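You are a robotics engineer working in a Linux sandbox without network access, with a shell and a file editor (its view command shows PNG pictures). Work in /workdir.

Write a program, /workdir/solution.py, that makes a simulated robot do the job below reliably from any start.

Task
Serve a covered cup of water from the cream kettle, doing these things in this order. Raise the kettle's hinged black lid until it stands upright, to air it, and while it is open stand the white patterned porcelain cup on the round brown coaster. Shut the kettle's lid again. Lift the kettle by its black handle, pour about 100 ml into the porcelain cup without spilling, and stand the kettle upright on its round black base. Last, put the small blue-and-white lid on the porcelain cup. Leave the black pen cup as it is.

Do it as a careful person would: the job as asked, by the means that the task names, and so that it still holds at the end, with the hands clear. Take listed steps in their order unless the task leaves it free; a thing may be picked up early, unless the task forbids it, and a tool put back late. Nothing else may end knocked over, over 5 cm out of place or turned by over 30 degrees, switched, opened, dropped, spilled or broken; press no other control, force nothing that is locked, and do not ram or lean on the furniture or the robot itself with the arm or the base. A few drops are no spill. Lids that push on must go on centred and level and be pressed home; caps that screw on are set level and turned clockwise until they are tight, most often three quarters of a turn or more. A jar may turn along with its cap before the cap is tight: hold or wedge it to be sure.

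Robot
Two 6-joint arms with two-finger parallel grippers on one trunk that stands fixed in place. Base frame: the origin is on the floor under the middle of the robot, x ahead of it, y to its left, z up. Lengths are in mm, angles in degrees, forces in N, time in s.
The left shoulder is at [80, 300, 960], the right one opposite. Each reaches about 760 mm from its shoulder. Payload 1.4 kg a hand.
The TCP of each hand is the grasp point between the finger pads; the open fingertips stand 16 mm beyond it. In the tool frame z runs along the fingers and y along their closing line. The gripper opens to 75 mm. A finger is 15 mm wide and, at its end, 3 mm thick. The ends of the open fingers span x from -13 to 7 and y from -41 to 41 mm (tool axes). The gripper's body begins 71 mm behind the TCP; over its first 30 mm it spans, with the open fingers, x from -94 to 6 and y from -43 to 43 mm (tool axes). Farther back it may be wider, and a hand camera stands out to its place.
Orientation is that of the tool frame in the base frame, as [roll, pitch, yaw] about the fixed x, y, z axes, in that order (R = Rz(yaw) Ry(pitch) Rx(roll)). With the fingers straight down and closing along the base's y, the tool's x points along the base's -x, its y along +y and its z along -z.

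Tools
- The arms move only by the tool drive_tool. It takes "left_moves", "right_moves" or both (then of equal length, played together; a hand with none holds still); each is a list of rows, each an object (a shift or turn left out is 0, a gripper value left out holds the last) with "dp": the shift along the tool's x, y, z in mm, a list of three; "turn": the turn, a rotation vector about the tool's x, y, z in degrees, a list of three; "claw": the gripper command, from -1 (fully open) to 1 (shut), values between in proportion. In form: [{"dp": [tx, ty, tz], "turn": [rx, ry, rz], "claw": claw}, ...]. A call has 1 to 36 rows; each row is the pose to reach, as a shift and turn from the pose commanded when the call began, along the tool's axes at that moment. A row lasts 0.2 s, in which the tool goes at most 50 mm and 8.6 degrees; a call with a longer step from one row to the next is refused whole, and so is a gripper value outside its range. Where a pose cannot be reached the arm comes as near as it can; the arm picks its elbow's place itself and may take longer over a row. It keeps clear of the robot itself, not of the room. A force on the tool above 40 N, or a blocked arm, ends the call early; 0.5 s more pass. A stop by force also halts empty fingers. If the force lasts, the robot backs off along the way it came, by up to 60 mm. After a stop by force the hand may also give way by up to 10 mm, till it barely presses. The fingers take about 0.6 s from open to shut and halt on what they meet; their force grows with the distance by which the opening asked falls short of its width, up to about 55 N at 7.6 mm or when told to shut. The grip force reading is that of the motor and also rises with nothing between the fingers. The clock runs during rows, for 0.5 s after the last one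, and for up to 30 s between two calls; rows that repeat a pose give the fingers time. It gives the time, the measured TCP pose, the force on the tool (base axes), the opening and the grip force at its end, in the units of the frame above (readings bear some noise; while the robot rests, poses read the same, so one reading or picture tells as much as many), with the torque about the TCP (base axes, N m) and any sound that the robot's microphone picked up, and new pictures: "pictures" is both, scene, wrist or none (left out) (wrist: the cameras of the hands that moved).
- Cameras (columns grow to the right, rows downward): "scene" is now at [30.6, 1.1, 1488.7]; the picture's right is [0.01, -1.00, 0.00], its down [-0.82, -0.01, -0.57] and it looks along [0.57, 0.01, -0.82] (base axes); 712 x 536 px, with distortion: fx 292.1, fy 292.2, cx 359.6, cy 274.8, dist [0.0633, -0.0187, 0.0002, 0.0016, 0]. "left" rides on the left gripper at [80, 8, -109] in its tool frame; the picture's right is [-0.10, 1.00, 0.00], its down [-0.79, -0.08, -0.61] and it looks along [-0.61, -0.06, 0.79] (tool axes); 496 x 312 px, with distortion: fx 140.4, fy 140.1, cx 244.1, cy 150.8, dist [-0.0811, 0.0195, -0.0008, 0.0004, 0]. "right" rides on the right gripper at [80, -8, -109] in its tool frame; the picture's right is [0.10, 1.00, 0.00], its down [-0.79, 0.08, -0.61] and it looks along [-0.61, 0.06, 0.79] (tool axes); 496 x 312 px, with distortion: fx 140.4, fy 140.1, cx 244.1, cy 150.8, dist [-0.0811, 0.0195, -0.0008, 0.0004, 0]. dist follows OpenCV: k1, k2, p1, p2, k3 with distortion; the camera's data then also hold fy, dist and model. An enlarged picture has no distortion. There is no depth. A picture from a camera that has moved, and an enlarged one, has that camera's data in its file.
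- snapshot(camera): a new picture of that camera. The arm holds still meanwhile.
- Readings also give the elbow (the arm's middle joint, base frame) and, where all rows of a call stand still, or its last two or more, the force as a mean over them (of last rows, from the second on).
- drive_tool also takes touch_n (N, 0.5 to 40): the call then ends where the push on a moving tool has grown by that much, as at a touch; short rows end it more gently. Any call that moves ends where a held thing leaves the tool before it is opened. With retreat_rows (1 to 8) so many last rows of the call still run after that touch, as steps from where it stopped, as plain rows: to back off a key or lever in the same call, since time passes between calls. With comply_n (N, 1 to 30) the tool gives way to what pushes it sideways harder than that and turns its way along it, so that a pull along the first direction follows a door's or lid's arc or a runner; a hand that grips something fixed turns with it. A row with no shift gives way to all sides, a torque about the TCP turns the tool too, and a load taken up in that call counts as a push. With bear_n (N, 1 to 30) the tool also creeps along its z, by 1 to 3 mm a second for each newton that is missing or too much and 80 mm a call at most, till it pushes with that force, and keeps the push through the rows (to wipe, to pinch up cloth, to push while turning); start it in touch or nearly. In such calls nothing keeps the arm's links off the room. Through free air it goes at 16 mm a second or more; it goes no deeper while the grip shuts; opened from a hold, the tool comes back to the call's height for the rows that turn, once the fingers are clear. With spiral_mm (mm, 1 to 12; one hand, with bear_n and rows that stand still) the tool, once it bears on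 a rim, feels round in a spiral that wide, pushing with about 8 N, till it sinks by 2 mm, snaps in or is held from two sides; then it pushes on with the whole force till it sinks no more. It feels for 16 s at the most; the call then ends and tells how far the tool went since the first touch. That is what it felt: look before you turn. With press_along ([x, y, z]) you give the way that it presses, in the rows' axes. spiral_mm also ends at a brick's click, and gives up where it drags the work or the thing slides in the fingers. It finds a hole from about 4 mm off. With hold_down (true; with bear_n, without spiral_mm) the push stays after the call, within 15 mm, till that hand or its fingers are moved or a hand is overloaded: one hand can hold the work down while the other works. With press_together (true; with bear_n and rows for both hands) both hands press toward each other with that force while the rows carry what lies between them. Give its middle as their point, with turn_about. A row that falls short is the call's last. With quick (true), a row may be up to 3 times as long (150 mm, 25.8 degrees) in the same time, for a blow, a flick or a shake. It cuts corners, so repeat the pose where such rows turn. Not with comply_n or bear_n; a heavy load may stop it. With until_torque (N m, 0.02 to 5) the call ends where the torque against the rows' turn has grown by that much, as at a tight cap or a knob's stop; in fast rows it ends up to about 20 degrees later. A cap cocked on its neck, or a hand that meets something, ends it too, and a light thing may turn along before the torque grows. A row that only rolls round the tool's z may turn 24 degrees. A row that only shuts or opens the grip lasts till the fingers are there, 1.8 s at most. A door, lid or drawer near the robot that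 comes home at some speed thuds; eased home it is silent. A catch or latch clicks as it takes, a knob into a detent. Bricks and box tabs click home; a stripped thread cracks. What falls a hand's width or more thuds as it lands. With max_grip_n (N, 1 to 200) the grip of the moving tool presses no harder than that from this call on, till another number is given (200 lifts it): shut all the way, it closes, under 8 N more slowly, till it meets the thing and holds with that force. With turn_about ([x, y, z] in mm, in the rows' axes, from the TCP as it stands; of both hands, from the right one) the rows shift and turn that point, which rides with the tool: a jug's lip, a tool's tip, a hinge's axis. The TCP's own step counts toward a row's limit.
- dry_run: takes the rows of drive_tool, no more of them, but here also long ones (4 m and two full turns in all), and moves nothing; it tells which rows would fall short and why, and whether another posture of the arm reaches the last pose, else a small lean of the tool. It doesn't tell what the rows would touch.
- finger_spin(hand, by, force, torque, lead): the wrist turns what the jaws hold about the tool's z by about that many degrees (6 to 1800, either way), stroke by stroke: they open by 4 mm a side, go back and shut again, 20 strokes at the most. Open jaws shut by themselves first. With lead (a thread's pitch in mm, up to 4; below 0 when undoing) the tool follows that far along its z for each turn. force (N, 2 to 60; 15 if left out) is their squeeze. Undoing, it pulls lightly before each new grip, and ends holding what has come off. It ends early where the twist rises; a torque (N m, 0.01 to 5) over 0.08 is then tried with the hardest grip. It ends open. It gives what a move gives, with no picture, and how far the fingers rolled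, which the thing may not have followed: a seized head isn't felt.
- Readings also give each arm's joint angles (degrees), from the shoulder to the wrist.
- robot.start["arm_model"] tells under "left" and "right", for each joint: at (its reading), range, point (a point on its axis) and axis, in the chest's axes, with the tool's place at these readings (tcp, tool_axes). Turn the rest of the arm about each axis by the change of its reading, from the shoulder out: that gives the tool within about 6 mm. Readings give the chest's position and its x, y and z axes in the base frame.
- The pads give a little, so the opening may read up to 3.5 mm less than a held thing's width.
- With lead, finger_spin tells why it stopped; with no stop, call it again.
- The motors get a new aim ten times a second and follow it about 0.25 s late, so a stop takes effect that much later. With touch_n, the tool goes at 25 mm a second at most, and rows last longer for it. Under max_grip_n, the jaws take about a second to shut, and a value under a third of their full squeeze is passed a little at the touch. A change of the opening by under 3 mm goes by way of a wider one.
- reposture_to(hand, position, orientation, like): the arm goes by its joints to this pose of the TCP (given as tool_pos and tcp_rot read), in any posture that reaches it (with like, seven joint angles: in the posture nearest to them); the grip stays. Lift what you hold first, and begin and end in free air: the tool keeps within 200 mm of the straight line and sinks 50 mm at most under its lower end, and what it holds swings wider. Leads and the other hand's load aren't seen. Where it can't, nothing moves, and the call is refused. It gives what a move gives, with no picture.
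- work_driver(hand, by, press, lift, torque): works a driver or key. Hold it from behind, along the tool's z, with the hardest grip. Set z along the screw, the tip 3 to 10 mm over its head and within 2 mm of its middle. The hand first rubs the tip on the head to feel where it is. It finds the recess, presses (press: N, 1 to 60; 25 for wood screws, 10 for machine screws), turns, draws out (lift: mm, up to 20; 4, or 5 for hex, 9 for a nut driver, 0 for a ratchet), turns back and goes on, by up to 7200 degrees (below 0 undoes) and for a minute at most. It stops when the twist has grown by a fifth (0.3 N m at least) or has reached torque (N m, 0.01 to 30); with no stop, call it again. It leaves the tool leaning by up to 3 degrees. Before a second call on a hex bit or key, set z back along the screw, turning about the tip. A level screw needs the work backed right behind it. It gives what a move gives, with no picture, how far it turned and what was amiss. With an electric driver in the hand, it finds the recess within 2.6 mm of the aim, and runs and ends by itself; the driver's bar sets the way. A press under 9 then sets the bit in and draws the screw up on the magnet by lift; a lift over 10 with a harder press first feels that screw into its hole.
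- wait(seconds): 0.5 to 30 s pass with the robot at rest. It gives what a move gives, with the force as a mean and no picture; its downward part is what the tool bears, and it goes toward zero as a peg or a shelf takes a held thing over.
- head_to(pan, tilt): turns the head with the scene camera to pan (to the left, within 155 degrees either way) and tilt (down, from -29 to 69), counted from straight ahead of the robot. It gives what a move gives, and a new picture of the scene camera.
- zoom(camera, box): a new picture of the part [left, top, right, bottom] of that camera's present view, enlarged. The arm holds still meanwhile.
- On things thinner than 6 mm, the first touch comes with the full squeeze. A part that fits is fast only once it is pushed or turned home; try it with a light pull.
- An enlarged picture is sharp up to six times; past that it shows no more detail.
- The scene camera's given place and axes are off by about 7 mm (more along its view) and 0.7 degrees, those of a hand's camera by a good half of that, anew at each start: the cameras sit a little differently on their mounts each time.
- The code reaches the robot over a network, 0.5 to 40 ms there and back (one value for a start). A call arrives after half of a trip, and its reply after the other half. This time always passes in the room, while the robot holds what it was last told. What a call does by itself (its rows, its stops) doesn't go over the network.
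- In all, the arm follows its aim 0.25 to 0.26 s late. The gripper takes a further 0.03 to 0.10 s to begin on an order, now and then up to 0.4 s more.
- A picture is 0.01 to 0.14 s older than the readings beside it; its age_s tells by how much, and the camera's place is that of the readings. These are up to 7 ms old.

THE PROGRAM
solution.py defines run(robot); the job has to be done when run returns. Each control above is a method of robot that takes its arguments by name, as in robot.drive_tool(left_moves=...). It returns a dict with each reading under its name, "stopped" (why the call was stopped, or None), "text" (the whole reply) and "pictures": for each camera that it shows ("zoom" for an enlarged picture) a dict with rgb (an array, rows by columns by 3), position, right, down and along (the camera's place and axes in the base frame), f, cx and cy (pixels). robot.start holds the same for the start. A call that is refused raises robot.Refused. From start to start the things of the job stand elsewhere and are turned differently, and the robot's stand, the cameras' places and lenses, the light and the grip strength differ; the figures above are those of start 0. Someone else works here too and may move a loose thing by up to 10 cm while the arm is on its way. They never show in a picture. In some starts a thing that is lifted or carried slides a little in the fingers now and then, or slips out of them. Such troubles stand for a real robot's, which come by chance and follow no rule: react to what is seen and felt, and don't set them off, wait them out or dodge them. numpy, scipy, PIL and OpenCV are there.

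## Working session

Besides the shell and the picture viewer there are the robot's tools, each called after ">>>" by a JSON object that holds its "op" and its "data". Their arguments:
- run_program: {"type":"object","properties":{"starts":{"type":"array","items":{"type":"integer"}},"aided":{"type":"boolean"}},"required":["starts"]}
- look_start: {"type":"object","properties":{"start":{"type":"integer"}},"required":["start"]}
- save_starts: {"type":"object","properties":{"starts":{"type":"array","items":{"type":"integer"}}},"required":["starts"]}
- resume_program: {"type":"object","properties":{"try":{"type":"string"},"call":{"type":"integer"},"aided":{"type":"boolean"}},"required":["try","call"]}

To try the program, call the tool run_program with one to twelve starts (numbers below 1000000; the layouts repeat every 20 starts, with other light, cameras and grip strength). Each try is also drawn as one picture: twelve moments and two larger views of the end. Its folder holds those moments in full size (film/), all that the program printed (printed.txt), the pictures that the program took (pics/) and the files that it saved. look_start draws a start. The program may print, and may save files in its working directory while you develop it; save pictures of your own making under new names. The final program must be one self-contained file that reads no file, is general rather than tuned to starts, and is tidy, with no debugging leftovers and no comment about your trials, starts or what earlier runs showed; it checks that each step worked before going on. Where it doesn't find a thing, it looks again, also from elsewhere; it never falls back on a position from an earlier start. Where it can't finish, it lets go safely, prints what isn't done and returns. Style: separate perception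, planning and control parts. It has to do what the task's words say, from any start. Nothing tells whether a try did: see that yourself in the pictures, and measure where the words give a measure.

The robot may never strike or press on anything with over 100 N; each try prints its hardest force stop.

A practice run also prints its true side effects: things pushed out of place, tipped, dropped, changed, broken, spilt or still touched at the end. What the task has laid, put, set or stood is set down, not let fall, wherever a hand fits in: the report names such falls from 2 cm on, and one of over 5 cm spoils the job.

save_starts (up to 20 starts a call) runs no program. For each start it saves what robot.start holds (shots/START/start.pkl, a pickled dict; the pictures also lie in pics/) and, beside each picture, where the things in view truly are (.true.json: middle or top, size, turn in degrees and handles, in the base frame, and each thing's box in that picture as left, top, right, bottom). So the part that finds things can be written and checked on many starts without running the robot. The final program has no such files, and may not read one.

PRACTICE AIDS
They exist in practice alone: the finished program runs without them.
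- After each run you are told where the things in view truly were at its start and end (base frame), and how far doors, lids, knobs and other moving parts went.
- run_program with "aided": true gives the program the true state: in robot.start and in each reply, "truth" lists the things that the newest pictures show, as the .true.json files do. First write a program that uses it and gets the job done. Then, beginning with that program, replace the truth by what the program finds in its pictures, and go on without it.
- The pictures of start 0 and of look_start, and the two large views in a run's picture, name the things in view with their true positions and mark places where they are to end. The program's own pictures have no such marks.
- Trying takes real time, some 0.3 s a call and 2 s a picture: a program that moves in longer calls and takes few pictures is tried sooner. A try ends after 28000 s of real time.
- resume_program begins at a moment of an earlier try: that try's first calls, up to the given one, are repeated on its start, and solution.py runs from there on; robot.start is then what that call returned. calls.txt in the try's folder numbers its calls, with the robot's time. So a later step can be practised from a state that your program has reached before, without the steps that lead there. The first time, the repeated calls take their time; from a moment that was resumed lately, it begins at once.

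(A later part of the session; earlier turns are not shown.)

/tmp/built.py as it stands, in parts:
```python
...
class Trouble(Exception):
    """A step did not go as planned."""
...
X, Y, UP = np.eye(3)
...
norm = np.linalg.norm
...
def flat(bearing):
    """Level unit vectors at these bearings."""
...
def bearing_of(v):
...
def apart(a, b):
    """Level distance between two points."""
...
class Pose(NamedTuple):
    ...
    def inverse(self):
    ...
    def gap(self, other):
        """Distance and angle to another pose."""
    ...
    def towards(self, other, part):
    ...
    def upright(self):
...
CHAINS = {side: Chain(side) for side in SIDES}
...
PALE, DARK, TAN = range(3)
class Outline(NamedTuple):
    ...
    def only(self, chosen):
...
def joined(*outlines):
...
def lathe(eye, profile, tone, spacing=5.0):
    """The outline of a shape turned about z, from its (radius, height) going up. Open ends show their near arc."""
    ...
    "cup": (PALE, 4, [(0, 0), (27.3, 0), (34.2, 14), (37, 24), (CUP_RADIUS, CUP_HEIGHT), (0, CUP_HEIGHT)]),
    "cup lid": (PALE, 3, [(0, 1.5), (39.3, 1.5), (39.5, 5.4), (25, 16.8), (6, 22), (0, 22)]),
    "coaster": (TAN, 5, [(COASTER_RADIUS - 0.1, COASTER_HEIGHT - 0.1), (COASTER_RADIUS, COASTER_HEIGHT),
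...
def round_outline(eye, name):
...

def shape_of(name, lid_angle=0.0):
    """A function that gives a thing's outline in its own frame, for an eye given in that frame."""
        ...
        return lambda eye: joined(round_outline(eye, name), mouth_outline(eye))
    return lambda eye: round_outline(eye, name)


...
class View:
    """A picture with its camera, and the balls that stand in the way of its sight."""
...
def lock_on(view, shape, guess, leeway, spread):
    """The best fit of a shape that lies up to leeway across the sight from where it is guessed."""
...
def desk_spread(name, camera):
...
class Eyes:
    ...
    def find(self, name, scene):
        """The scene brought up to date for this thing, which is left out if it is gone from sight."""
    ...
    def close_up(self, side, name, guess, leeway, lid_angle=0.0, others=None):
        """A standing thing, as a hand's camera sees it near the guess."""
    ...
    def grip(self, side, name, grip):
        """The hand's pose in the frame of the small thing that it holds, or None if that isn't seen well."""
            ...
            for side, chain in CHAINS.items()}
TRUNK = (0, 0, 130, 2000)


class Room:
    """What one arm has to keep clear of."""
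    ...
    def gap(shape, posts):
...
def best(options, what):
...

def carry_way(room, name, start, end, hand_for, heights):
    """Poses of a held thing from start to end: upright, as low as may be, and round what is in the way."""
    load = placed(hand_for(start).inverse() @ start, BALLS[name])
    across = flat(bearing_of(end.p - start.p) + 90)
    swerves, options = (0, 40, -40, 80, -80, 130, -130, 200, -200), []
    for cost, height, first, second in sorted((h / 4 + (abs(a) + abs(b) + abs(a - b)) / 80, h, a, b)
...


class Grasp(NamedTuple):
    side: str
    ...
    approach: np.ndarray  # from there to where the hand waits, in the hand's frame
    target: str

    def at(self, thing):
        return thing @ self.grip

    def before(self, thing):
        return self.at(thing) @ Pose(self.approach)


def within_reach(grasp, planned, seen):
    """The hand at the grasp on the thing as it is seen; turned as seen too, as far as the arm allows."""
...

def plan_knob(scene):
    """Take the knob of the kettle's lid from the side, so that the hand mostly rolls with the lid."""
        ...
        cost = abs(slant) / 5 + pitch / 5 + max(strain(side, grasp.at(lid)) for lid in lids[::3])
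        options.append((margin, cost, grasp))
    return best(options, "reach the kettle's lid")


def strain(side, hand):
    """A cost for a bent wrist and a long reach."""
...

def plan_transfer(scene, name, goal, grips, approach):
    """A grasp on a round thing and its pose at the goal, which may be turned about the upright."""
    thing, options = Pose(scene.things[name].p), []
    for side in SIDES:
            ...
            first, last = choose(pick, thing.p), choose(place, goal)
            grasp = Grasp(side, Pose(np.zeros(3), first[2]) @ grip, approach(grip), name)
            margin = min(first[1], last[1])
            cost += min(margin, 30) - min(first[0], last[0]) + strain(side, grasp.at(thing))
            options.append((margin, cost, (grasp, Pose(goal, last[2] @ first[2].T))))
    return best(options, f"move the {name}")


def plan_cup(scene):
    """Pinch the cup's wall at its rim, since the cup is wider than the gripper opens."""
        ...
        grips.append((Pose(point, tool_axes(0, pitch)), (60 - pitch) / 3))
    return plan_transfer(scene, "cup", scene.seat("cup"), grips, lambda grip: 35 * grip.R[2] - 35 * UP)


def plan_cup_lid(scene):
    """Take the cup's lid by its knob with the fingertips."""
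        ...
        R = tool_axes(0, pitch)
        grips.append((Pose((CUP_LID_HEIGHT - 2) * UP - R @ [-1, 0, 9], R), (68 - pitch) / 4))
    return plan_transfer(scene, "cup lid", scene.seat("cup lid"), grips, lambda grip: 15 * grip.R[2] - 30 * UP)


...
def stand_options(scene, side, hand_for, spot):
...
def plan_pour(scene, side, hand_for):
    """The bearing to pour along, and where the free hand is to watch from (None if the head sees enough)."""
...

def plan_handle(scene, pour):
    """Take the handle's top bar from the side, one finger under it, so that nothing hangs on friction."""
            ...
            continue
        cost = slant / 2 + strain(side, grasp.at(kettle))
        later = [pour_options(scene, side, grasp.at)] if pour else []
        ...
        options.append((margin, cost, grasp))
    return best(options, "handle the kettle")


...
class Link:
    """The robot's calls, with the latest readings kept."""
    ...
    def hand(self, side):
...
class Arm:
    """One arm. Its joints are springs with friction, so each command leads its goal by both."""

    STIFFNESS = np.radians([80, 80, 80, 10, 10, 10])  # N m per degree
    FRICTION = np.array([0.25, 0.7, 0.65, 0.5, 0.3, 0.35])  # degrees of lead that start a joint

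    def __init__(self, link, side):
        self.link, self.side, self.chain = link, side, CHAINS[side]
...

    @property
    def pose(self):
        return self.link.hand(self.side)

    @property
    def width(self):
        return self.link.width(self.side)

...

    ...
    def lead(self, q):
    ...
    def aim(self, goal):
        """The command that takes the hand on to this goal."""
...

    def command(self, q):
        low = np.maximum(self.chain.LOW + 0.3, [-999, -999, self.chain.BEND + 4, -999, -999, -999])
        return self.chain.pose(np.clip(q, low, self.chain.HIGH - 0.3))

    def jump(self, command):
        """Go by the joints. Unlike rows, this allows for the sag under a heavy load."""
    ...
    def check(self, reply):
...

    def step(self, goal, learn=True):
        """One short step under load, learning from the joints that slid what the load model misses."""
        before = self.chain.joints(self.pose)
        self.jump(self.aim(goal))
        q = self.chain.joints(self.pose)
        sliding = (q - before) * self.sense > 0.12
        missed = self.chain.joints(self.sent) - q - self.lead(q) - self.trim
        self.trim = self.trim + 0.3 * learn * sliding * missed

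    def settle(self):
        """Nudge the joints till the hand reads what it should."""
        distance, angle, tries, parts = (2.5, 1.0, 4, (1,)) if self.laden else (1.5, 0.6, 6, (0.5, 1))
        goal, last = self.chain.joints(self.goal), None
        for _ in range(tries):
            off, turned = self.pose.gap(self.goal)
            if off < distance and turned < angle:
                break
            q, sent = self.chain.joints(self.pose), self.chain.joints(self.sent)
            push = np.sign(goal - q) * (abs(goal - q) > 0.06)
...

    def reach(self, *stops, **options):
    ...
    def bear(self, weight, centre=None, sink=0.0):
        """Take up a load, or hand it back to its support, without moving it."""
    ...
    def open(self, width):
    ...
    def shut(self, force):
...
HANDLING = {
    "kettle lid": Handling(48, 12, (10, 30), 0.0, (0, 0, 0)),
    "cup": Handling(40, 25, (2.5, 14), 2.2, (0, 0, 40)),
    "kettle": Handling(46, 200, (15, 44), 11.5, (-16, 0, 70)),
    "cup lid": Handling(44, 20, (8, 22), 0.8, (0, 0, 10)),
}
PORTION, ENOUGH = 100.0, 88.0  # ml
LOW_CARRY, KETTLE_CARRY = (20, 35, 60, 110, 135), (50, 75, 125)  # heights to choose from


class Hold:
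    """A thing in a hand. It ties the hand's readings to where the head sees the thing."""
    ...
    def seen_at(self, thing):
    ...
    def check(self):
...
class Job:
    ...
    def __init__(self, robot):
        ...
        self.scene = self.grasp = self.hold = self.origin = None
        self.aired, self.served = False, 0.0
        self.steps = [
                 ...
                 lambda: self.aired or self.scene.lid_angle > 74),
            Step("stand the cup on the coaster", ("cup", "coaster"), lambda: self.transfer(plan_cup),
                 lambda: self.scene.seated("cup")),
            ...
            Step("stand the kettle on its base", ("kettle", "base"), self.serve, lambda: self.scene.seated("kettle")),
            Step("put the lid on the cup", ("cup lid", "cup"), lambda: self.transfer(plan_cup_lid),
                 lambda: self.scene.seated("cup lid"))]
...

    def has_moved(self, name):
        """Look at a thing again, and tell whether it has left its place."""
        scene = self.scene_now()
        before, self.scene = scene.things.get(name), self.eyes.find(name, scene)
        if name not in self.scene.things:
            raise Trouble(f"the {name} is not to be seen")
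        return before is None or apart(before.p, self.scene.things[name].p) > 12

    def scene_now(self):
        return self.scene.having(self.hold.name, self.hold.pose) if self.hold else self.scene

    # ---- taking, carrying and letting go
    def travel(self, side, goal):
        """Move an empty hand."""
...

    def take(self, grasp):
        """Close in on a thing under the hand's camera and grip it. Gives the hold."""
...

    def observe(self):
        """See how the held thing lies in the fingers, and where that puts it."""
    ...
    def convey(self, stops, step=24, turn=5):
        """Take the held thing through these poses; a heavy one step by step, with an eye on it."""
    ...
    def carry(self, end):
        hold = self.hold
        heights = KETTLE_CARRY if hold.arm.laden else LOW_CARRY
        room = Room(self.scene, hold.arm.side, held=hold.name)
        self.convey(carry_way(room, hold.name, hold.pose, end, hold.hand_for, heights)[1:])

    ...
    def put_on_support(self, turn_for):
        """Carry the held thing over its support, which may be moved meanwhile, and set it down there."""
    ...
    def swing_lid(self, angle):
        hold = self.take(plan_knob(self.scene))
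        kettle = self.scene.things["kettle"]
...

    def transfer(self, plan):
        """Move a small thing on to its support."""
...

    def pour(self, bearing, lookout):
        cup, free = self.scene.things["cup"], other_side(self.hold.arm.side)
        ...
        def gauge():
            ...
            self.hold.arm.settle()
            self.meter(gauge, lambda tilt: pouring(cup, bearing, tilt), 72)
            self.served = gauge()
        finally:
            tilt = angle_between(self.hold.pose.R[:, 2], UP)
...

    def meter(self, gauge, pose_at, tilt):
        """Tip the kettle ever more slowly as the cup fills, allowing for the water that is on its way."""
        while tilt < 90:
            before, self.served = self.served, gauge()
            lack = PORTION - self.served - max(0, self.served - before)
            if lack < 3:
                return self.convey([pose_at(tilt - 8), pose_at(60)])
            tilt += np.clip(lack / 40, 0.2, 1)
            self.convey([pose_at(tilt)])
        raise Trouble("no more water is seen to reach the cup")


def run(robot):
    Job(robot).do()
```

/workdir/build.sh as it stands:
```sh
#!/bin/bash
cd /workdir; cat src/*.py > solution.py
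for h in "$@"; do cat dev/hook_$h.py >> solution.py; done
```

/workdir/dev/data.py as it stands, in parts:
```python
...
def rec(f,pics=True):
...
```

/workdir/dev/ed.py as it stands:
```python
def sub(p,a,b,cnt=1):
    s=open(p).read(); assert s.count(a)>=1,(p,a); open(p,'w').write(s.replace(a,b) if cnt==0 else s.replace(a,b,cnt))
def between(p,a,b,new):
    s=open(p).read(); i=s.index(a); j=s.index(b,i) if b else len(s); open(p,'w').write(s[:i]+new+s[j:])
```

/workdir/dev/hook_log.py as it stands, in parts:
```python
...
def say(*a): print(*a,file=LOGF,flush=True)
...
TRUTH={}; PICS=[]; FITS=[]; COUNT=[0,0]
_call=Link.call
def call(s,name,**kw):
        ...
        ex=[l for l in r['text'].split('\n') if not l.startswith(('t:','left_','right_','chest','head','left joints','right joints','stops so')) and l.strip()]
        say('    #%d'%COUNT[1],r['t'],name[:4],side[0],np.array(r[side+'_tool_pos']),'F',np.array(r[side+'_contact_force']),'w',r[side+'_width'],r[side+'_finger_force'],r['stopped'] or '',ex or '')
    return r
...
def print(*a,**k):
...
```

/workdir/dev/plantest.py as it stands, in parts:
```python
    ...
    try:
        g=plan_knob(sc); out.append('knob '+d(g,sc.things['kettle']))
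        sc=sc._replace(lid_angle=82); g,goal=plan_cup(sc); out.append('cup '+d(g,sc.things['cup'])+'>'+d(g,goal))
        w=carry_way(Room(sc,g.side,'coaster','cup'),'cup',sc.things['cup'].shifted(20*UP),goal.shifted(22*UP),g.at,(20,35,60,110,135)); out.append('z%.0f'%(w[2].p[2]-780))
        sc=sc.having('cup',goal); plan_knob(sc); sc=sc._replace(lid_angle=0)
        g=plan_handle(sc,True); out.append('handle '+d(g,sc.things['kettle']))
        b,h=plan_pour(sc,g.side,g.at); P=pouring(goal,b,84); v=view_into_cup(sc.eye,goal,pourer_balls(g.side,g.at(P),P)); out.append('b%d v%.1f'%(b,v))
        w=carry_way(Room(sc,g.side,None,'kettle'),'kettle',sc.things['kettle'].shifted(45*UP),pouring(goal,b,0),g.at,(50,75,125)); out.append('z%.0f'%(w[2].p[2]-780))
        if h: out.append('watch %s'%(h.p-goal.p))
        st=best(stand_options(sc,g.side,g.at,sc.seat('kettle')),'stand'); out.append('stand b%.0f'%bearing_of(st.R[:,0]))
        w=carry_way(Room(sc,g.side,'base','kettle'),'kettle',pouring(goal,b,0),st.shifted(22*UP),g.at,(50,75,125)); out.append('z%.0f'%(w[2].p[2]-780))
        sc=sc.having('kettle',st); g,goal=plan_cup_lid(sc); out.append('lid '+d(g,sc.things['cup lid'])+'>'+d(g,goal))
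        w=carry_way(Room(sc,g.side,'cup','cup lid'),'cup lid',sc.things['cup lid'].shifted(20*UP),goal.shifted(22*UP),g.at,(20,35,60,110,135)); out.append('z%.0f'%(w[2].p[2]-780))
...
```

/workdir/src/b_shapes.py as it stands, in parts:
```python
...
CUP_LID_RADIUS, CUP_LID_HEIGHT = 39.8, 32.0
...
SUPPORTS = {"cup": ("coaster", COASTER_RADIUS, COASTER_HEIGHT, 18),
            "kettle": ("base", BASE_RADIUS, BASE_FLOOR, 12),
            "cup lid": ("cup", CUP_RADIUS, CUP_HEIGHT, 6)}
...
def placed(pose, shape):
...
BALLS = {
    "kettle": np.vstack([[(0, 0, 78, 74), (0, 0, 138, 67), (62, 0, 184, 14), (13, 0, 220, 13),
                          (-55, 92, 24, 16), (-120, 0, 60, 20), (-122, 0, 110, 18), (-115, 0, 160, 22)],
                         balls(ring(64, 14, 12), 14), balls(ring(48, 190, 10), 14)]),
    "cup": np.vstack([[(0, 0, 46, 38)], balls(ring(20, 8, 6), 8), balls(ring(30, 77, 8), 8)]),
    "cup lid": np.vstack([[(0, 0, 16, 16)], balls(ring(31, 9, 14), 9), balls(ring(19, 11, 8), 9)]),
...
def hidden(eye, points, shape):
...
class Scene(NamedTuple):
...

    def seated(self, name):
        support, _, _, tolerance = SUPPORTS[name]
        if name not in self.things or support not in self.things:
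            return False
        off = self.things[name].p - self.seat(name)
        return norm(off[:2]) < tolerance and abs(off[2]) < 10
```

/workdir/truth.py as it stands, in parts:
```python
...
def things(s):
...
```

View /workdir/pics/m.png

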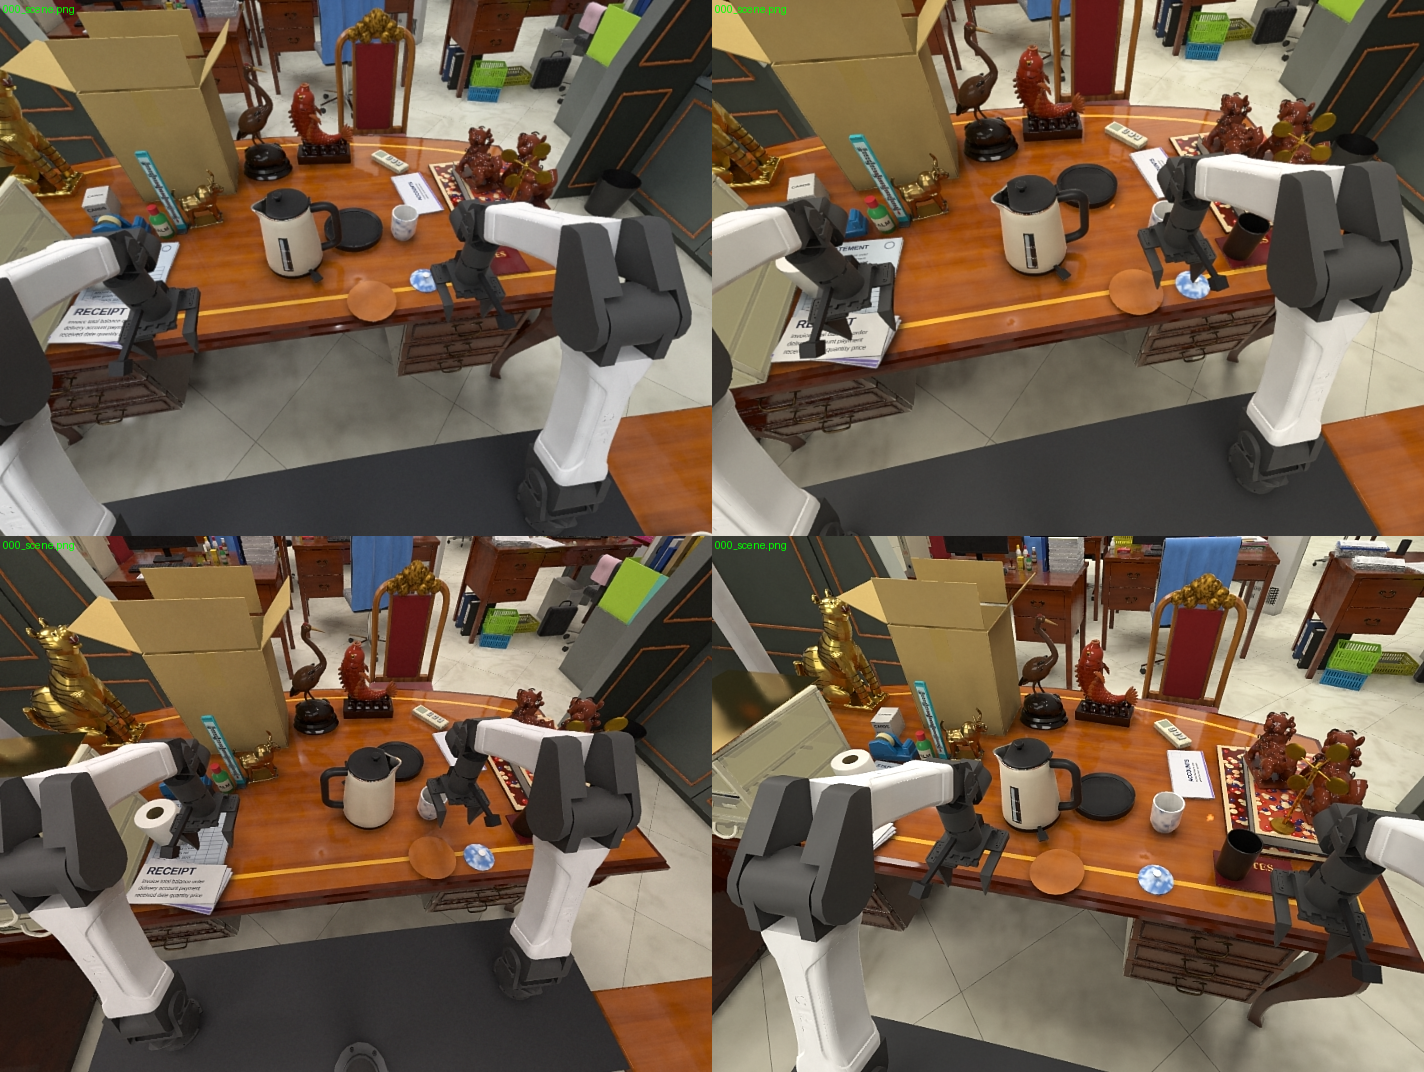

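```bash
cd /workdir && for r in 029_start0 031_start6 031_start12 031_start14 031_start8; do echo $r; grep ' water ' runs/$r/log.txt | awk '{printf "%s:%s/%.0f(%s) ", $2,$7,$8,substr($4,1,1)}'; echo; done; cat runs/031_start14/printed.txt
```

```text
029_start0
200.0:0.5/0(s) 217.0:71.6/0(s) 218.1:72.2/0(s) 219.1:73.1/0(s) 220.2:74.1/0(s) 221.3:75.1/0(s) 222.4:76.1/0(s) 223.4:77.6/0(s) 224.6:78.3/0(s) 225.6:79.2/0(s) 226.7:80.8/0(s) 227.7:81.3/0(s) 228.8:82.5/46(s) 229.8:83.2/59(s) 230.8:83.7/72(s) 231.8:84.4/87(s) 238.2:59.5/98(s) 
031_start6
195.5:1.1/0(r) 210.1:73.9/0(r) 210.9:75.2/0(r) 211.7:75.4/0(r) 212.5:76.6/0(r) 213.3:77.6/0(r) 214.1:78.5/0(r) 214.9:79.7/0(r) 215.7:80.4/0(r) 216.5:81.5/0(r) 217.3:82.5/0(r) 218.0:83.4/47(r) 218.8:83.3/65(r) 219.6:83.9/80(r) 220.4:84.0/90(r) 225.1:60.2/96(r) 
031_start12
169.0:2.4/0(l) 187.2:71.7/0(l) 188.0:72.9/0(l) 188.8:73.2/0(l) 189.7:74.3/0(l) 190.5:75.2/0(l) 191.3:76.6/0(l) 192.1:77.9/0(l) 192.9:78.8/0(l) 193.7:80.0/0(l) 194.5:80.6/0(l) 195.4:82.0/0(l) 196.2:83.5/0(l) 197.0:83.8/59(l) 201.9:59.2/76(l) 237.1:0.3/76(l) 251.6:71.6/76(l) 252.4:72.2/76(l) 253.2:73.1/76(l) 254.1:73.6/76(l) 254.8:74.0/76(l) 255.7:75.2/76(l) 256.5:75.7/76(l) 257.3:76.1/76(l) 258.1:76.9/76(l) 258.9:77.3/76(l) 259.7:78.4/76(l) 260.6:78.5/76(l) 261.4:79.2/76(l) 262.2:80.0/75(l) 263.0:81.1/76(l) 263.8:81.2/76(l) 264.6:81.7/76(l) 265.4:83.3/81(l) 266.2:83.4/90(l) 270.5:58.7/89(l) 
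031_start14
232.2:0.7/0(s) 247.1:71.0/0(s) 248.0:72.0/0(s) 248.9:73.2/0(s) 249.7:73.5/0(s) 250.6:74.7/0(s) 251.5:76.0/0(s) 252.3:77.1/0(s) 253.2:77.9/0(s) 254.1:79.0/0(s) 254.9:79.9/0(s) 255.8:80.9/0(s) 256.7:81.6/0(s) 257.6:83.0/42(s) 258.4:83.4/61(s) 259.3:84.4/78(s) 260.1:84.4/93(s) 265.1:60.5/99(s) 
031_start8
192.8:0.8/0(r) 208.5:71.0/0(r) 209.3:72.5/0(r) 210.2:73.2/0(r) 211.1:74.5/0(r) 211.9:74.9/0(r) 212.8:76.2/0(r) 213.6:76.7/0(r) 214.5:77.6/0(r) 215.3:78.6/0(r) 216.2:79.3/0(r) 217.1:80.2/0(r) 217.9:80.5/0(r) 218.8:81.1/0(r) 219.6:82.1/0(r) 220.5:83.3/49(r) 225.5:60.0/60(r) 
While trying to stand the cup on the coaster: stopped in row 5 (right hand): the held thing left the tool; the commanded pose is now the measured one.
While trying to put the lid on the cup: the cup lid is not in the fingers, which are 0 mm apart.
While trying to put the lid on the cup: the cup lid is not in the fingers, which are 0 mm apart.
While trying to put the lid on the cup: the cup lid is not in the fingers, which are 0 mm apart.
While trying to put the lid on the cup: the cup lid is not in the fingers, which are 0 mm apart.
While trying to put the lid on the cup: the cup lid is not in the fingers, which are 0 mm apart.
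While trying to put the lid on the cup: the cup lid is not in the fingers, which are 0 mm apart.
Stopped, because 6 tries to put the lid on the cup failed. Not done: put the lid on the cup.
```

```bash
cd /workdir && exec 2>&1; cat > dev/ed_tmp.py <<'E'
exec(open('dev/ed.py').read())
O,E3,P,C,J=('src/'+n+'.py' for n in ('c1_outlines','c3_eyes','d_planning','e_control','f_job'))
# cup lid outline
sub(O,'[(0, 1.5), (39.3, 1.5), (39.5, 5.4), (25, 16.8), (6, 22), (0, 22)]','[(0, 3), (39.3, 3), (39.5, 7.4), (25, 14.8), (6, 18.8), (0, 18.8)]')
sub(O,'def shape_of(','''def cup_lid_outline(eye):
    dome = round_outline(eye, "cup lid")
    knob = lathe(eye, [(5.5, 22), (8.5, CUP_LID_HEIGHT), (0, CUP_LID_HEIGHT)], PALE, 1.5)
    return joined(dome.only(~hidden(eye, dome.points, np.array([(0, 0, 28, 9.5)]))), knob)


def shape_of(''')
sub(O,'''    return lambda eye: round_outline(eye, name)
''','''    if name == "cup lid":
        return cup_lid_outline
    return lambda eye: round_outline(eye, name)
''')
# planning: options are chosen by the job
sub(P,'''    target: str

    def at(''','''    target: str
    turn: np.ndarray = np.eye(3)  # that a round thing is to have where it is set down

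    def is_like(self, other):
        return (self.side, self.target) == (other.side, other.target) and self.grip.gap(other.grip)[1] < 9

    def at(''')
sub(P,'def plan_knob(','def knob_grasps(')
sub(P,'''    return best(options, "reach the kettle's lid")''','    return options')
sub(P,'''def plan_transfer(scene, name, goal, grips, approach):
    """A grasp on a round thing and its pose at the goal, which may be turned about the upright."""
    thing, options = Pose(scene.things[name].p), []''','''def transfer_grasps(scene, name, grips, approach):
    """Grasps that take a round thing to its seat; it may be turned about the upright on the way."""
    thing, goal, options = Pose(scene.things[name].p), scene.seat(name), []''')
sub(P,'approach(grip), name)\n','approach(grip), name, last[2] @ first[2].T)\n')
sub(P,'''            options.append((margin, cost, (grasp, Pose(goal, last[2] @ first[2].T))))
    return best(options, f"move the {name}")''','''            options.append((margin, cost, grasp))
    return options''')
sub(P,'def plan_cup(','def cup_grasps(')
sub(P,'plan_transfer(scene, "cup", scene.seat("cup"), grips','transfer_grasps(scene, "cup", grips')
sub(P,'def plan_cup_lid(','def cup_lid_grasps(')
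sub(P,'plan_transfer(scene, "cup lid", scene.seat("cup lid"), grips','transfer_grasps(scene, "cup lid", grips')
sub(P,'Pose((CUP_LID_HEIGHT - 2) * UP - R @ [-1, 0, 9], R)','Pose(CUP_LID_HEIGHT * UP - R @ [-3, 0, 6], R)')
sub(P,'def plan_handle(','def handle_grasps(')
sub(P,'cost = slant / 2 + strain(side, grasp.at(kettle))','cost = slant / 2 + strain(side, grasp.at(kettle)) + overreach(side, kettle) / 3')
sub(P,'    return best(options, "handle the kettle")','    return options')
sub(P,'class Grasp(NamedTuple):','''def overreach(side, kettle):
    """How much farther out the kettle is than the shoulder can raise it with ease."""
    return max(0, apart(kettle.p, CHAINS[side].root) - 670)


def lift_goal(room, name, start, hand_for):
    """Where a thing is first lifted to. From afar the kettle is drawn in as well, as far as there is room."""
    if name != "kettle":
        return start.shifted(LOW_CARRY[0] * UP)
    load = placed(hand_for(start).inverse() @ start, BALLS[name])
    inward = overreach(room.side, start) * flat(bearing_of(room.chain.root - start.p))
    part = next((part for part in (1, 0.7, 0.4) if room.margin(hand_for(start.shifted(part * inward)), load) > 10), 0)
    return start.shifted(part * inward + KETTLE_CARRY[0] * UP)


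class Grasp(NamedTuple):''')
sub(P,'TRUNK = (0, 0, 130, 2000)\n','TRUNK = (0, 0, 130, 2000)\nLOW_CARRY, KETTLE_CARRY = (20, 35, 60, 110, 135), (46, 75, 125)  # heights to choose from\n')
sub(P,'def carry_way(room, name, start, end, hand_for, heights):','def carry_way(room, name, start, end, hand_for):')
sub(P,'''    across = flat(bearing_of(end.p - start.p) + 90)
''','''    across, heights = flat(bearing_of(end.p - start.p) + 90), KETTLE_CARRY if name == "kettle" else LOW_CARRY
''')
sub(J,'LOW_CARRY, KETTLE_CARRY = (20, 35, 60, 110, 135), (50, 75, 125)  # heights to choose from\n','')
sub(J,'''        heights = KETTLE_CARRY if hold.arm.laden else LOW_CARRY
''','')
sub(J,'hold.hand_for, heights)','hold.hand_for)')
# control: shoulder cap
sub(C,'''start a joint
''','''start a joint
    SHOULDER_LEAD = 9.3  # degrees; with more lag than this the arm counts as blocked
''')
sub(C,'''    def command(self, q):
        low =''','''    def command(self, q):
        if self.laden:
            q = q + max(0, self.joints[1] - q[1] - self.SHOULDER_LEAD) * np.array([0, 1, 0, -1, 0, 0])
        low =''')
sub(C,'''    @property
    def width(self):''','''    @property
    def joints(self):
        return self.chain.joints(self.pose)

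    @property
    def width(self):''')
between(C,'    def step(self','    def settle','''    def step(self, goal, learn=True):
        """One short step under load, in parts where the shoulder can't keep up.

        From the joints that slid it learns what the load model misses."""
        part = 0
        while part < 1:
            before = self.joints
            spare = max(0.4, self.SHOULDER_LEAD - before[1] + self.chain.joints(self.sent)[1])
            part = spare / max(spare, self.chain.joints(self.goal)[1] - self.chain.joints(goal)[1])
            self.jump(self.aim(self.goal.towards(goal, part)))
            sliding = (self.joints - before) * self.sense > 0.12
            missed = self.chain.joints(self.sent) - self.joints - self.lead(self.joints) - self.trim
            self.trim = self.trim + 0.3 * learn * sliding * missed

''')
sub(C,'q, sent = self.chain.joints(self.pose), self.chain.joints(self.sent)','q, sent = self.joints, self.chain.joints(self.sent)')
sub(C,'''            q = self.chain.joints(self.pose)
            self.trim = self.chain.joints(self.sent) - q - self.lead(q)''','''            self.trim = self.chain.joints(self.sent) - self.joints - self.lead(self.joints)''')
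# job
between(J,'    def has_moved','    def scene_now','''    def has_moved(self, name):
        """Look at a thing again, and tell whether it has left its place."""
        found = self.eyes.find(name, self.scene_now()).things.get(name)
        if found is None:
            raise Trouble(f"the {name} is not to be seen")
        moved = apart(found.p, self.scene.things[name].p) > 12
        if moved:
            self.scene = self.scene.having(name, found)
        return moved

''')
between(J,'    def take(self','    def observe','''    def take(self, options):
        """Close in on a thing under the hand's camera and grip it, by a grasp unlike those that missed."""
        grasp = best([(margin, cost + 15 * sum(map(grasp.is_like, self.missed)), grasp)
                      for margin, cost, grasp in options], "take hold")
        arm, name, handling = self.arms[grasp.side], grasp.target, HANDLING[grasp.target]
        whole = "kettle" if name == "kettle lid" else name
        arm.open(handling.opening)
        self.travel(grasp.side, grasp.before(self.scene.frame(name)))
        if self.has_moved(whole):
            raise Trouble(f"the {whole} has been moved")
        self.grasp, self.origin, seen = grasp, self.scene.frame(name), self.scene
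        self.missed.append(grasp)
        for part, leeway in ((0.6, 36), (0.25, 12), (0.0, 9)):
            pose = self.eyes.close_up(grasp.side, whole, seen.things[whole], leeway, seen.lid_angle)
            seen = seen.having(whole, pose)
            arm.reach(within_reach(grasp, self.origin, seen.frame(name)) @ Pose(part * grasp.approach))
        arm.shut(handling.force)
        hold = Hold(arm, name, seen.frame(name).inverse() @ arm.goal)
        hold.check()
        self.missed.pop()
        hold.seen_at(self.origin)
        return hold

    def pick_up(self, options):
        hold = self.hold = self.take(options)
        handling, room = HANDLING[hold.name], Room(self.scene, hold.arm.side, held=hold.name)
        hold.arm.bear(handling.weight, hold.grip.inverse().at(handling.centre))
        self.convey([lift_goal(room, hold.name, self.origin, hold.hand_for)], step=12)
        self.observe()

''')
sub(J,'self.aired, self.served = False, 0.0','self.aired, self.served, self.missed = False, 0.0, []')
sub(J,'self.transfer(plan_cup)','self.transfer(cup_grasps)')
sub(J,'self.transfer(plan_cup_lid)','self.transfer(cup_lid_grasps)')
sub(J,'plan_knob(self.scene)','knob_grasps(self.scene)')
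between(J,'    def transfer(self','    def pour(self','''    def transfer(self, grasps_in):
        """Move a small thing on to its support."""
        self.pick_up(grasps_in(self.scene))
        self.put_on_support(lambda seat: self.grasp.turn)

    def serve(self):
        """Lift the kettle, pour what the cup lacks, and stand the kettle on its base."""
        self.pick_up(handle_grasps(self.scene, self.served <= ENOUGH))
        side, hand_for = self.hold.arm.side, self.hold.hand_for
        if self.served <= ENOUGH:
            self.pour(*plan_pour(self.scene, side, hand_for))
        self.put_on_support(lambda seat: best(stand_options(self.scene, side, hand_for, seat), "reach the base").R)

''')
sub(J,'''tilt), 72)
            self.served = gauge()
''','''tilt), 72)
''')
between(J,'    def meter(self','def run(robot)','''    def meter(self, gauge, pose_at, tilt):
        """Tip the kettle ever more slowly as the cup fills, allowing for the water that is on its way."""
        while tilt < 90:
            before, self.served = self.served, gauge()
            lack = PORTION - self.served - 0.6 * np.clip(self.served - before, 0, 20)
            if lack > 3:
                tilt += np.clip(lack / 40, 0.2, 1)
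            else:
                self.convey([pose_at(tilt - 8), pose_at(68)])
                self.served = gauge()
                if self.served > ENOUGH:
                    return
                tilt -= 2
            self.convey([pose_at(tilt)])
        raise Trouble("no more water is seen to reach the cup")


''')
E
python3 dev/ed_tmp.py && grep -h 'confirm cup lid' runs/031_start6/log.txt runs/031_start12/log.txt | tail -3; python3 - <<'E'
exec(open('/workdir/dev/data.py').read())
for r in ('031_start6','031_start12'):
    d=rec(sorted(glob.glob('/workdir/runs/%s/d*.pkl'%r))[-1],False); print({k:v.p for k,v in d['truth'].items() if k in('cup','cup lid','coaster')})
E
```

```text
d135 335.7 confirm cup lid scene 0.90/1.00 at [ 332.  -378.6  771.4] err [-8.  -6.6 -8.6] 0.1s 
d139 340.5 confirm cup lid scene 0.89/0.84 at [ 331.8 -378.2  772.6] err [-8.2 -6.2 -7.4] 0.1s 
d157 371.6 confirm cup lid scene 0.73/1.00 at [ 340.1 -242.1  878. ] err [-13.9  -0.1   5. ] 0.1s 
{'cup': array([555. ,  45. , 787.5]), 'cup lid': array([556.,  45., 873.]), 'coaster': array([551.,  41., 780.])}
{'cup': array([ 352. , -243. ,  787.5]), 'cup lid': array([ 354., -242.,  873.]), 'coaster': array([ 351., -244.,  780.])}
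```

```bash
cd /workdir && exec 2>&1; cat > dev/ed_tmp.py <<'E'
exec(open('dev/ed.py').read())
between('src/b_shapes.py','    def seated(',None,'''    def seated(self, name):
        """Whether the head sees the thing at its seat. It judges directions better than distances."""
        support, _, _, tolerance = SUPPORTS[name]
        if name not in self.things or support not in self.things:
            return False
        sight, seat = self.things[name].p - self.eye, self.seat(name) - self.eye
        return norm(sight * seat[2] / sight[2] - seat) < tolerance and abs(sight[2] - seat[2]) < 20


''')
H='dev/hook_log.py'
sub(H,"r['stopped'] or '',ex or '')","r['stopped'] or '',ex or '',*more)")
sub(H,"        say('    #%d'%COUNT[1]","""        more=[]
        if name=='reposture_to':
            c=CHAINS[side]; q=c.joints(s.hand(side)); qc=c.joints(Pose(np.array(kw['position']),Rotation.from_euler('xyz',kw['orientation'],degrees=True).as_matrix()))
            A=ARMS.get(side); more=['q',np.round(q,2).tolist(),'lead',np.round(qc-q,2).tolist(),'W',A.weight,'goalerr',A.pose.p-A.goal.p]
        say('    #%d'%COUNT[1]""")
sub(H,"_call=Link.call","""ARMS={}; _ai=Arm.__init__
def ai(s,l,side): _ai(s,l,side); ARMS[side]=s
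Arm.__init__=ai
_call=Link.call""")
P='dev/plantest.py'
sub(P,'plan_knob(sc)','best(knob_grasps(sc),"knob")',0)
sub(P,'g,goal=plan_cup(sc)','g=best(cup_grasps(sc),"cup"); goal=Pose(sc.seat("cup"),g.turn)')
sub(P,'g,goal=plan_cup_lid(sc)','g=best(cup_lid_grasps(sc),"lid"); goal=Pose(sc.seat("cup lid"),g.turn)')
sub(P,'plan_handle(sc,True)','best(handle_grasps(sc,True),"handle")')
sub(P,',(20,35,60,110,135)','',0); sub(P,',(50,75,125)','',0)
sub(P,"        b,h=plan_pour","        up=lift_goal(Room(sc,g.side,held='kettle'),'kettle',sc.things['kettle'],g.at); out.append('over %.0f>%.0f'%(overreach(g.side,sc.things['kettle']),overreach(g.side,up)))\n        b,h=plan_pour")
sub(P,"sc.things['kettle'].shifted(45*UP)","up")
sub(P,"out.append('stand b%.0f'%bearing_of(st.R[:,0]))","out.append('stand b%.0f over %.0f'%(bearing_of(st.R[:,0]),overreach(g.side,st)))")
E
python3 dev/ed_tmp.py; ./build.sh log; cd /tmp; (python3 /workdir/dev/plantest.py 0 1 2 3 4 5 6 7 8 9 > /tmp/p1.txt &  python3 /workdir/dev/plantest.py 10 11 12 13 14 15 16 17 18 19 > /tmp/p2.txt; wait); cat /tmp/p1.txt /tmp/p2.txt | cut -c1-260
```

```text
0 knob r h25 p2 R15 | cup r h2 p30 R40>r h25 p30 R115 | z30 | handle r h2 p-0 R56 | over 78>23 | b130 v1.0 | z52 | stand b70 over 94 | z52 | lid r h1 p55 R132>r h25 p55 R93 | z115 1s
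1 knob l h0 p6 R108 | cup r h2 p25 R60>r h17 p25 R107 | z30 | handle r h2 p-0 R56 | over 35>0 | b130 v1.0 | z52 | stand b90 over 46 | z52 | lid r h1 p55 R102>r h17 p55 R90 | z115 1s
2 knob r h25 p2 R15 | cup r h2 p35 R63>r h18 p35 R114 | z30 | handle r h12 p-0 R56 | over 78>0 | b80 v1.0 | z125 | stand b70 over 94 | z125 | lid r h2 p55 R131>r h18 p55 R110 | z115 2s
3 knob l h0 p15 R130 | cup l h-25 p42 R51>l h-18 p42 R101 | z30 | handle l h2 p-0 R52 | over 0>0 | b40 v0.0 | z52 | watch [ 45.1 -81.4 321.6] | stand b40 over 94 | z52 | lid l h-35 p55 R83>l h-18 p55 R132 | z115 3s
4 knob l h0 p15 R117 | cup r h12 p50 R55>r h29 p50 R79 | z30 | handle l h2 p-0 R56 | over 0>0 | b20 v0.0 | z52 | watch [ 11.8 -92.4 321.6] | stand b40 over 86 | z52 | lid r h19 p45 R107>r h29 p45 R95 | z115 2s
5 knob l h5 p15 R97 | cup r h6 p35 R59>r h24 p35 R137 | z30 | handle l h2 p-0 R56 | over 0>0 | b10 v0.0 | z52 | watch [ 22.7 -90.6 321.6] | stand b30 over 108 | z75 | lid r h11 p55 R131>r h24 p55 R73 | z115 2s
6 knob l h0 p15 R84 | cup r h33 p35 R70>r h35 p35 R101 | z30 | handle l h2 p-0 R56 | over 0>0 | b40 v0.0 | z52 | watch [ 36.7 -85.7 321.6] | stand b40 over 99 | z52 | lid r h24 p45 R132>r h35 p45 R59 | z115 2s
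7 knob l h0 p15 R84 | cup r h33 p25 R33>r h44 p25 R75 | z30 | handle l h2 p-0 R56 | over 0>0 | b40 v0.0 | z75 | watch [ 60.6 -80.4 321.6] | stand b40 over 99 | z75 | lid l h-37 p45 R63>l h-17 p45 R137 | z115 2s
8 knob l h0 p15 R131 | cup l h-28 p42 R64>l h-16 p42 R109 | z30 | handle l h2 p-0 R34 | over 0>0 | b40 v0.0 | z125 | watch [ 39.2 -91.5 297.1] | stand b50 over 102 | z52 | lid l h-34 p68 R68>l h-16 p68 R85 | z115 2s
9 knob r h25 p2 R15 | cup r h3 p25 R54>r h22 p25 R107 | z30 | handle r h2 p-0 R56 | over 78>0 | b90 v1.0 | z52 | stand b70 over 94 | z52 | lid r h5 p55 R130>r h22 p55 R91 | z115 2s
10 knob l h5 p15 R97 | cup r h6 p30 R58>r h21 p30 R120 | z30 | handle l h2 p-0 R56 | over 0>0 | b10 v0.0 | z52 | watch [ 29.8 -89.9 321.6] | stand b30 over 108 | z52 | lid r h6 p55 R139>r h21 p55 R85 | z115 2s
11 knob r h25 p2 R15 | cup r h3 p42 R57>r h26 p42 R138 | z30 | handle r h2 p-0 R56 | over 78>47 | b110 v1.0 | z52 | stand b70 over 94 | z75 | lid r h12 p55 R135>r h26 p55 R77 | z115 1s
12 knob l h1 p15 R56 | cup r h3 p60 R134>r h11 p60 R73 | z30 | handle l h-1 p-0 R40 | over 0>0 | b-150 v1.0 | z52 | stand b-100 over 97 | z52 | lid r h-14 p68 R71>r h11 p68 R100 | z115 1s
13 knob r h25 p2 R15 | cup r h3 p25 R57>r h22 p25 R105 | z30 | handle r h2 p-0 R56 | over 78>0 | b90 v1.0 | z52 | stand b70 over 94 | z52 | lid r h4 p55 R138>r h22 p55 R94 | z115 1s
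14 knob r h25 p2 R15 | cup r h18 p25 R31>r h21 p25 R98 | z30 | handle r h2 p-0 R56 | over 78>0 | b90 v1.0 | z52 | stand b70 over 94 | z52 | lid r h3 p55 R121>r h21 p55 R106 | z115 1s
15 knob r h0 p15 R91 | cup r h-7 p50 R86>r h8 p50 R91 | z30 | handle r h2 p-0 R41 | over 0>0 | b80 v1.0 | z125 | stand b60 over 103 | z52 | lid r h-13 p68 R120>r h8 p68 R98 | z115 2s
16 knob r h25 p2 R15 | cup r h19 p50 R57>r h20 p50 R113 | z30 | handle r h2 p-0 R56 | over 78>0 | b80 v1.0 | z125 | stand b70 over 94 | z125 | lid r h22 p55 R145>r h20 p55 R84 | z115 2s
17 knob l h0 p15 R127 | cup r h15 p42 R71>r h33 p42 R87 | z30 | handle l h2 p-0 R56 | over 0>0 | b20 v0.0 | z52 | watch [  2.1 -94.9 321.6] | stand b50 over 67 | z52 | lid r h21 p45 R105>r h33 p45 R71 | z115 2s
18 knob r h25 p2 R15 | cup r h1 p25 R45>r h22 p25 R103 | z30 | handle r h2 p-0 R56 | over 78>23 | b120 v1.0 | z75 | stand b70 over 94 | z75 | lid r h2 p55 R115>r h22 p55 R98 | z115 1s
19 knob l h5 p15 R97 | cup r h5 p30 R61>r h24 p30 R127 | z30 | handle l h2 p-0 R56 | over 0>0 | b10 v0.0 | z52 | watch [ 22.7 -90.6 321.6] | stand b30 over 108 | z75 | lid r h8 p55 R109>r h24 p55 R73 | z115 2s
```

```bash
cd /workdir && exec 2>&1; cat > dev/lidscene.py <<'E'
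exec(open('/workdir/dev/data.py').read())
for r in sorted(glob.glob('/workdir/runs/03[01]_*')+glob.glob('/workdir/runs/029_start0')):
    seen=set()
    for f in sorted(glob.glob(r+'/d*_confirm.pkl')):
        d=rec(f,False)
        if d['args'][0]!='cup lid' or d['res'] is None or 'cup lid' not in d['truth'] or (len(d['args'])>3 and d['args'][3]!='scene'): continue
        T=d['truth']; key=(round(T['cup lid'].p[2]/20),tuple(d['shifts']['scene']))
        if key in seen or not d['shifts']['scene'].any(): continue
        seen.add(key); d=rec(f); v=View(d['pics'][0],d['shifts']['scene']); g=d['res'].things['cup lid']
        fit=lock_on(v,shape_of('cup lid'),g,21,desk_spread('cup lid','scene'))
        print(f[14:36],'%.2f'%fit.score,'new',fit.pose.p-T['cup lid'].p,'old',g.p-T['cup lid'].p,'cup',d['res'].things['cup'].p-T['cup'].p if 'cup' in d['res'].things else '','coaster',d['res'].things['coaster'].p-T['coaster'].p,T['cup lid'].p[2])
E
python3 dev/lidscene.py
```

```text
029_start0/d016_confir 0.72 new [-13.8  -2.1   2.2] old [-13.6  -2.1   3.8] cup [-12.2  -4.3   2.3] coaster [-10.5  -3.9   2. ] 780.0
029_start0/d166_confir 0.59 new [-13.9  -3.5   1.6] old [-12.4  -3.8   1.9] cup [-9.6 -4.5 -0.5] coaster [-10.4  -3.9   2.2] 873.0
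031_start12/d015_confi 0.70 new [-9.1 -4.9 -8. ] old [-8.5 -5.7 -7.1] cup [-14.2   0.4   3.3] coaster [-12.9  -0.4   4. ] 780.0
031_start12/d157_confi 0.65 new [-14.   -0.1   3.3] old [-13.9  -0.1   5. ] cup [-13.4   0.2   5.8] coaster [-12.9  -0.2   4.6] 873.0
031_start14/d015_confi 0.80 new [-2.8  8.9 -0.9] old [-3.2  9.1  1.4] cup [-3.7  9.8  0.5] coaster [-2.6  7.7  1.7] 780.0
031_start15/d015_confi 0.71 new [ -5.3  -4.4 -11.6] old [ -4.6  -4.9 -10.6] cup [-14.5   4.8   3.7] coaster [-13.    2.2   2.8] 780.0
031_start4/d015_confir 0.81 new [-0.4  0.5 -2.4] old [ 5.3 -1.3 -7.7] cup [-2.6  1.   2.8] coaster [-1.8  0.1  2.8] 780.0
031_start6/d015_confir 0.76 new [-0.6 -3.8  0.4] old [-0.7 -3.8  2.3] cup [-0.3 -4.5  2.2] coaster [ 1.7 -4.9  0.8] 780.0
031_start6/d144_confir 0.58 new [ 4.2 -4.4 -5.9] old [ 5.1 -4.4 -4.7] cup [ 2.3 -4.9 -1.1] coaster [ 1.8 -4.9  0.5] 873.0
031_start8/d015_confir 0.79 new [-2.4  6.3 -1.2] old [-2.2  6.4  0.4] cup [-3.7  6.3  1.5] coaster [-1.8  5.9  1.9] 780.0
```

```bash
cd /workdir && exec 2>&1; cat > dev/ed_tmp.py <<'E'
exec(open('dev/ed.py').read())
O,E3,P,C,J=('src/'+n+'.py' for n in ('c1_outlines','c3_eyes','d_planning','e_control','f_job'))
sub(O,'''def cup_lid_outline(eye):
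    dome = round_outline(eye, "cup lid")
''','''def cup_lid_outline(eye):
    """The knob stands out from the dome only from near by."""
    dome = round_outline(eye, "cup lid")
    if norm(eye) > 350:
        return dome
''')
sub(P,'overreach(side, kettle) / 3','2 * max(0, overreach(side, kettle) - 75)')
E
python3 dev/ed_tmp.py; ./build.sh log; python3 dev/lidscene.py | cut -c1-70; cd /tmp;  python3 /workdir/dev/plantest.py 4 5 17| cut -c1-260
```

```text
029_start0/d016_confir 0.99 new [-13.8  -2.    2.2] old [-13.6  -2.1  
029_start0/d166_confir 0.76 new [-13.8  -3.6   1.5] old [-12.4  -3.8  
031_start12/d015_confi 0.88 new [-8.3 -5.9 -9.3] old [-8.5 -5.7 -7.1] 
031_start12/d157_confi 0.72 new [-13.9  -0.1   3.1] old [-13.9  -0.1  
031_start14/d015_confi 0.99 new [-2.8  9.  -0.9] old [-3.2  9.1  1.4] 
031_start15/d015_confi 0.89 new [ -4.7  -4.7 -12.2] old [ -4.6  -4.9 -
031_start4/d015_confir 0.93 new [  5.6  -1.4 -10. ] old [ 5.3 -1.3 -7.
031_start6/d015_confir 0.97 new [-0.6 -3.8  0.5] old [-0.7 -3.8  2.3] 
031_start6/d144_confir 0.81 new [ 5.2 -4.3 -6.9] old [ 5.1 -4.4 -4.7] 
031_start8/d015_confir 0.95 new [-2.3  6.4 -1.3] old [-2.2  6.4  0.4] 
4 knob l h0 p15 R117 | cup r h12 p50 R55>r h29 p50 R79 | z30 | handle l h2 p-0 R56 | over 0>0 | b20 v0.0 | z52 | watch [ 11.8 -92.4 321.6] | stand b40 over 86 | z52 | lid r h19 p45 R107>r h29 p45 R95 | z115 2s
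5 knob l h5 p15 R97 | cup r h6 p35 R59>r h24 p35 R137 | z30 | handle r h2 p-0 R56 | over 62>0 | b130 v1.0 | z52 | stand b90 over 61 | z52 | lid r h11 p55 R131>r h24 p55 R73 | z115 1s
17 knob l h0 p15 R127 | cup r h15 p42 R71>r h33 p42 R87 | z30 | handle l h2 p-0 R56 | over 0>0 | b20 v0.0 | z52 | watch [  2.1 -94.9 321.6] | stand b50 over 67 | z52 | lid r h21 p45 R105>r h33 p45 R71 | z115 2s
```

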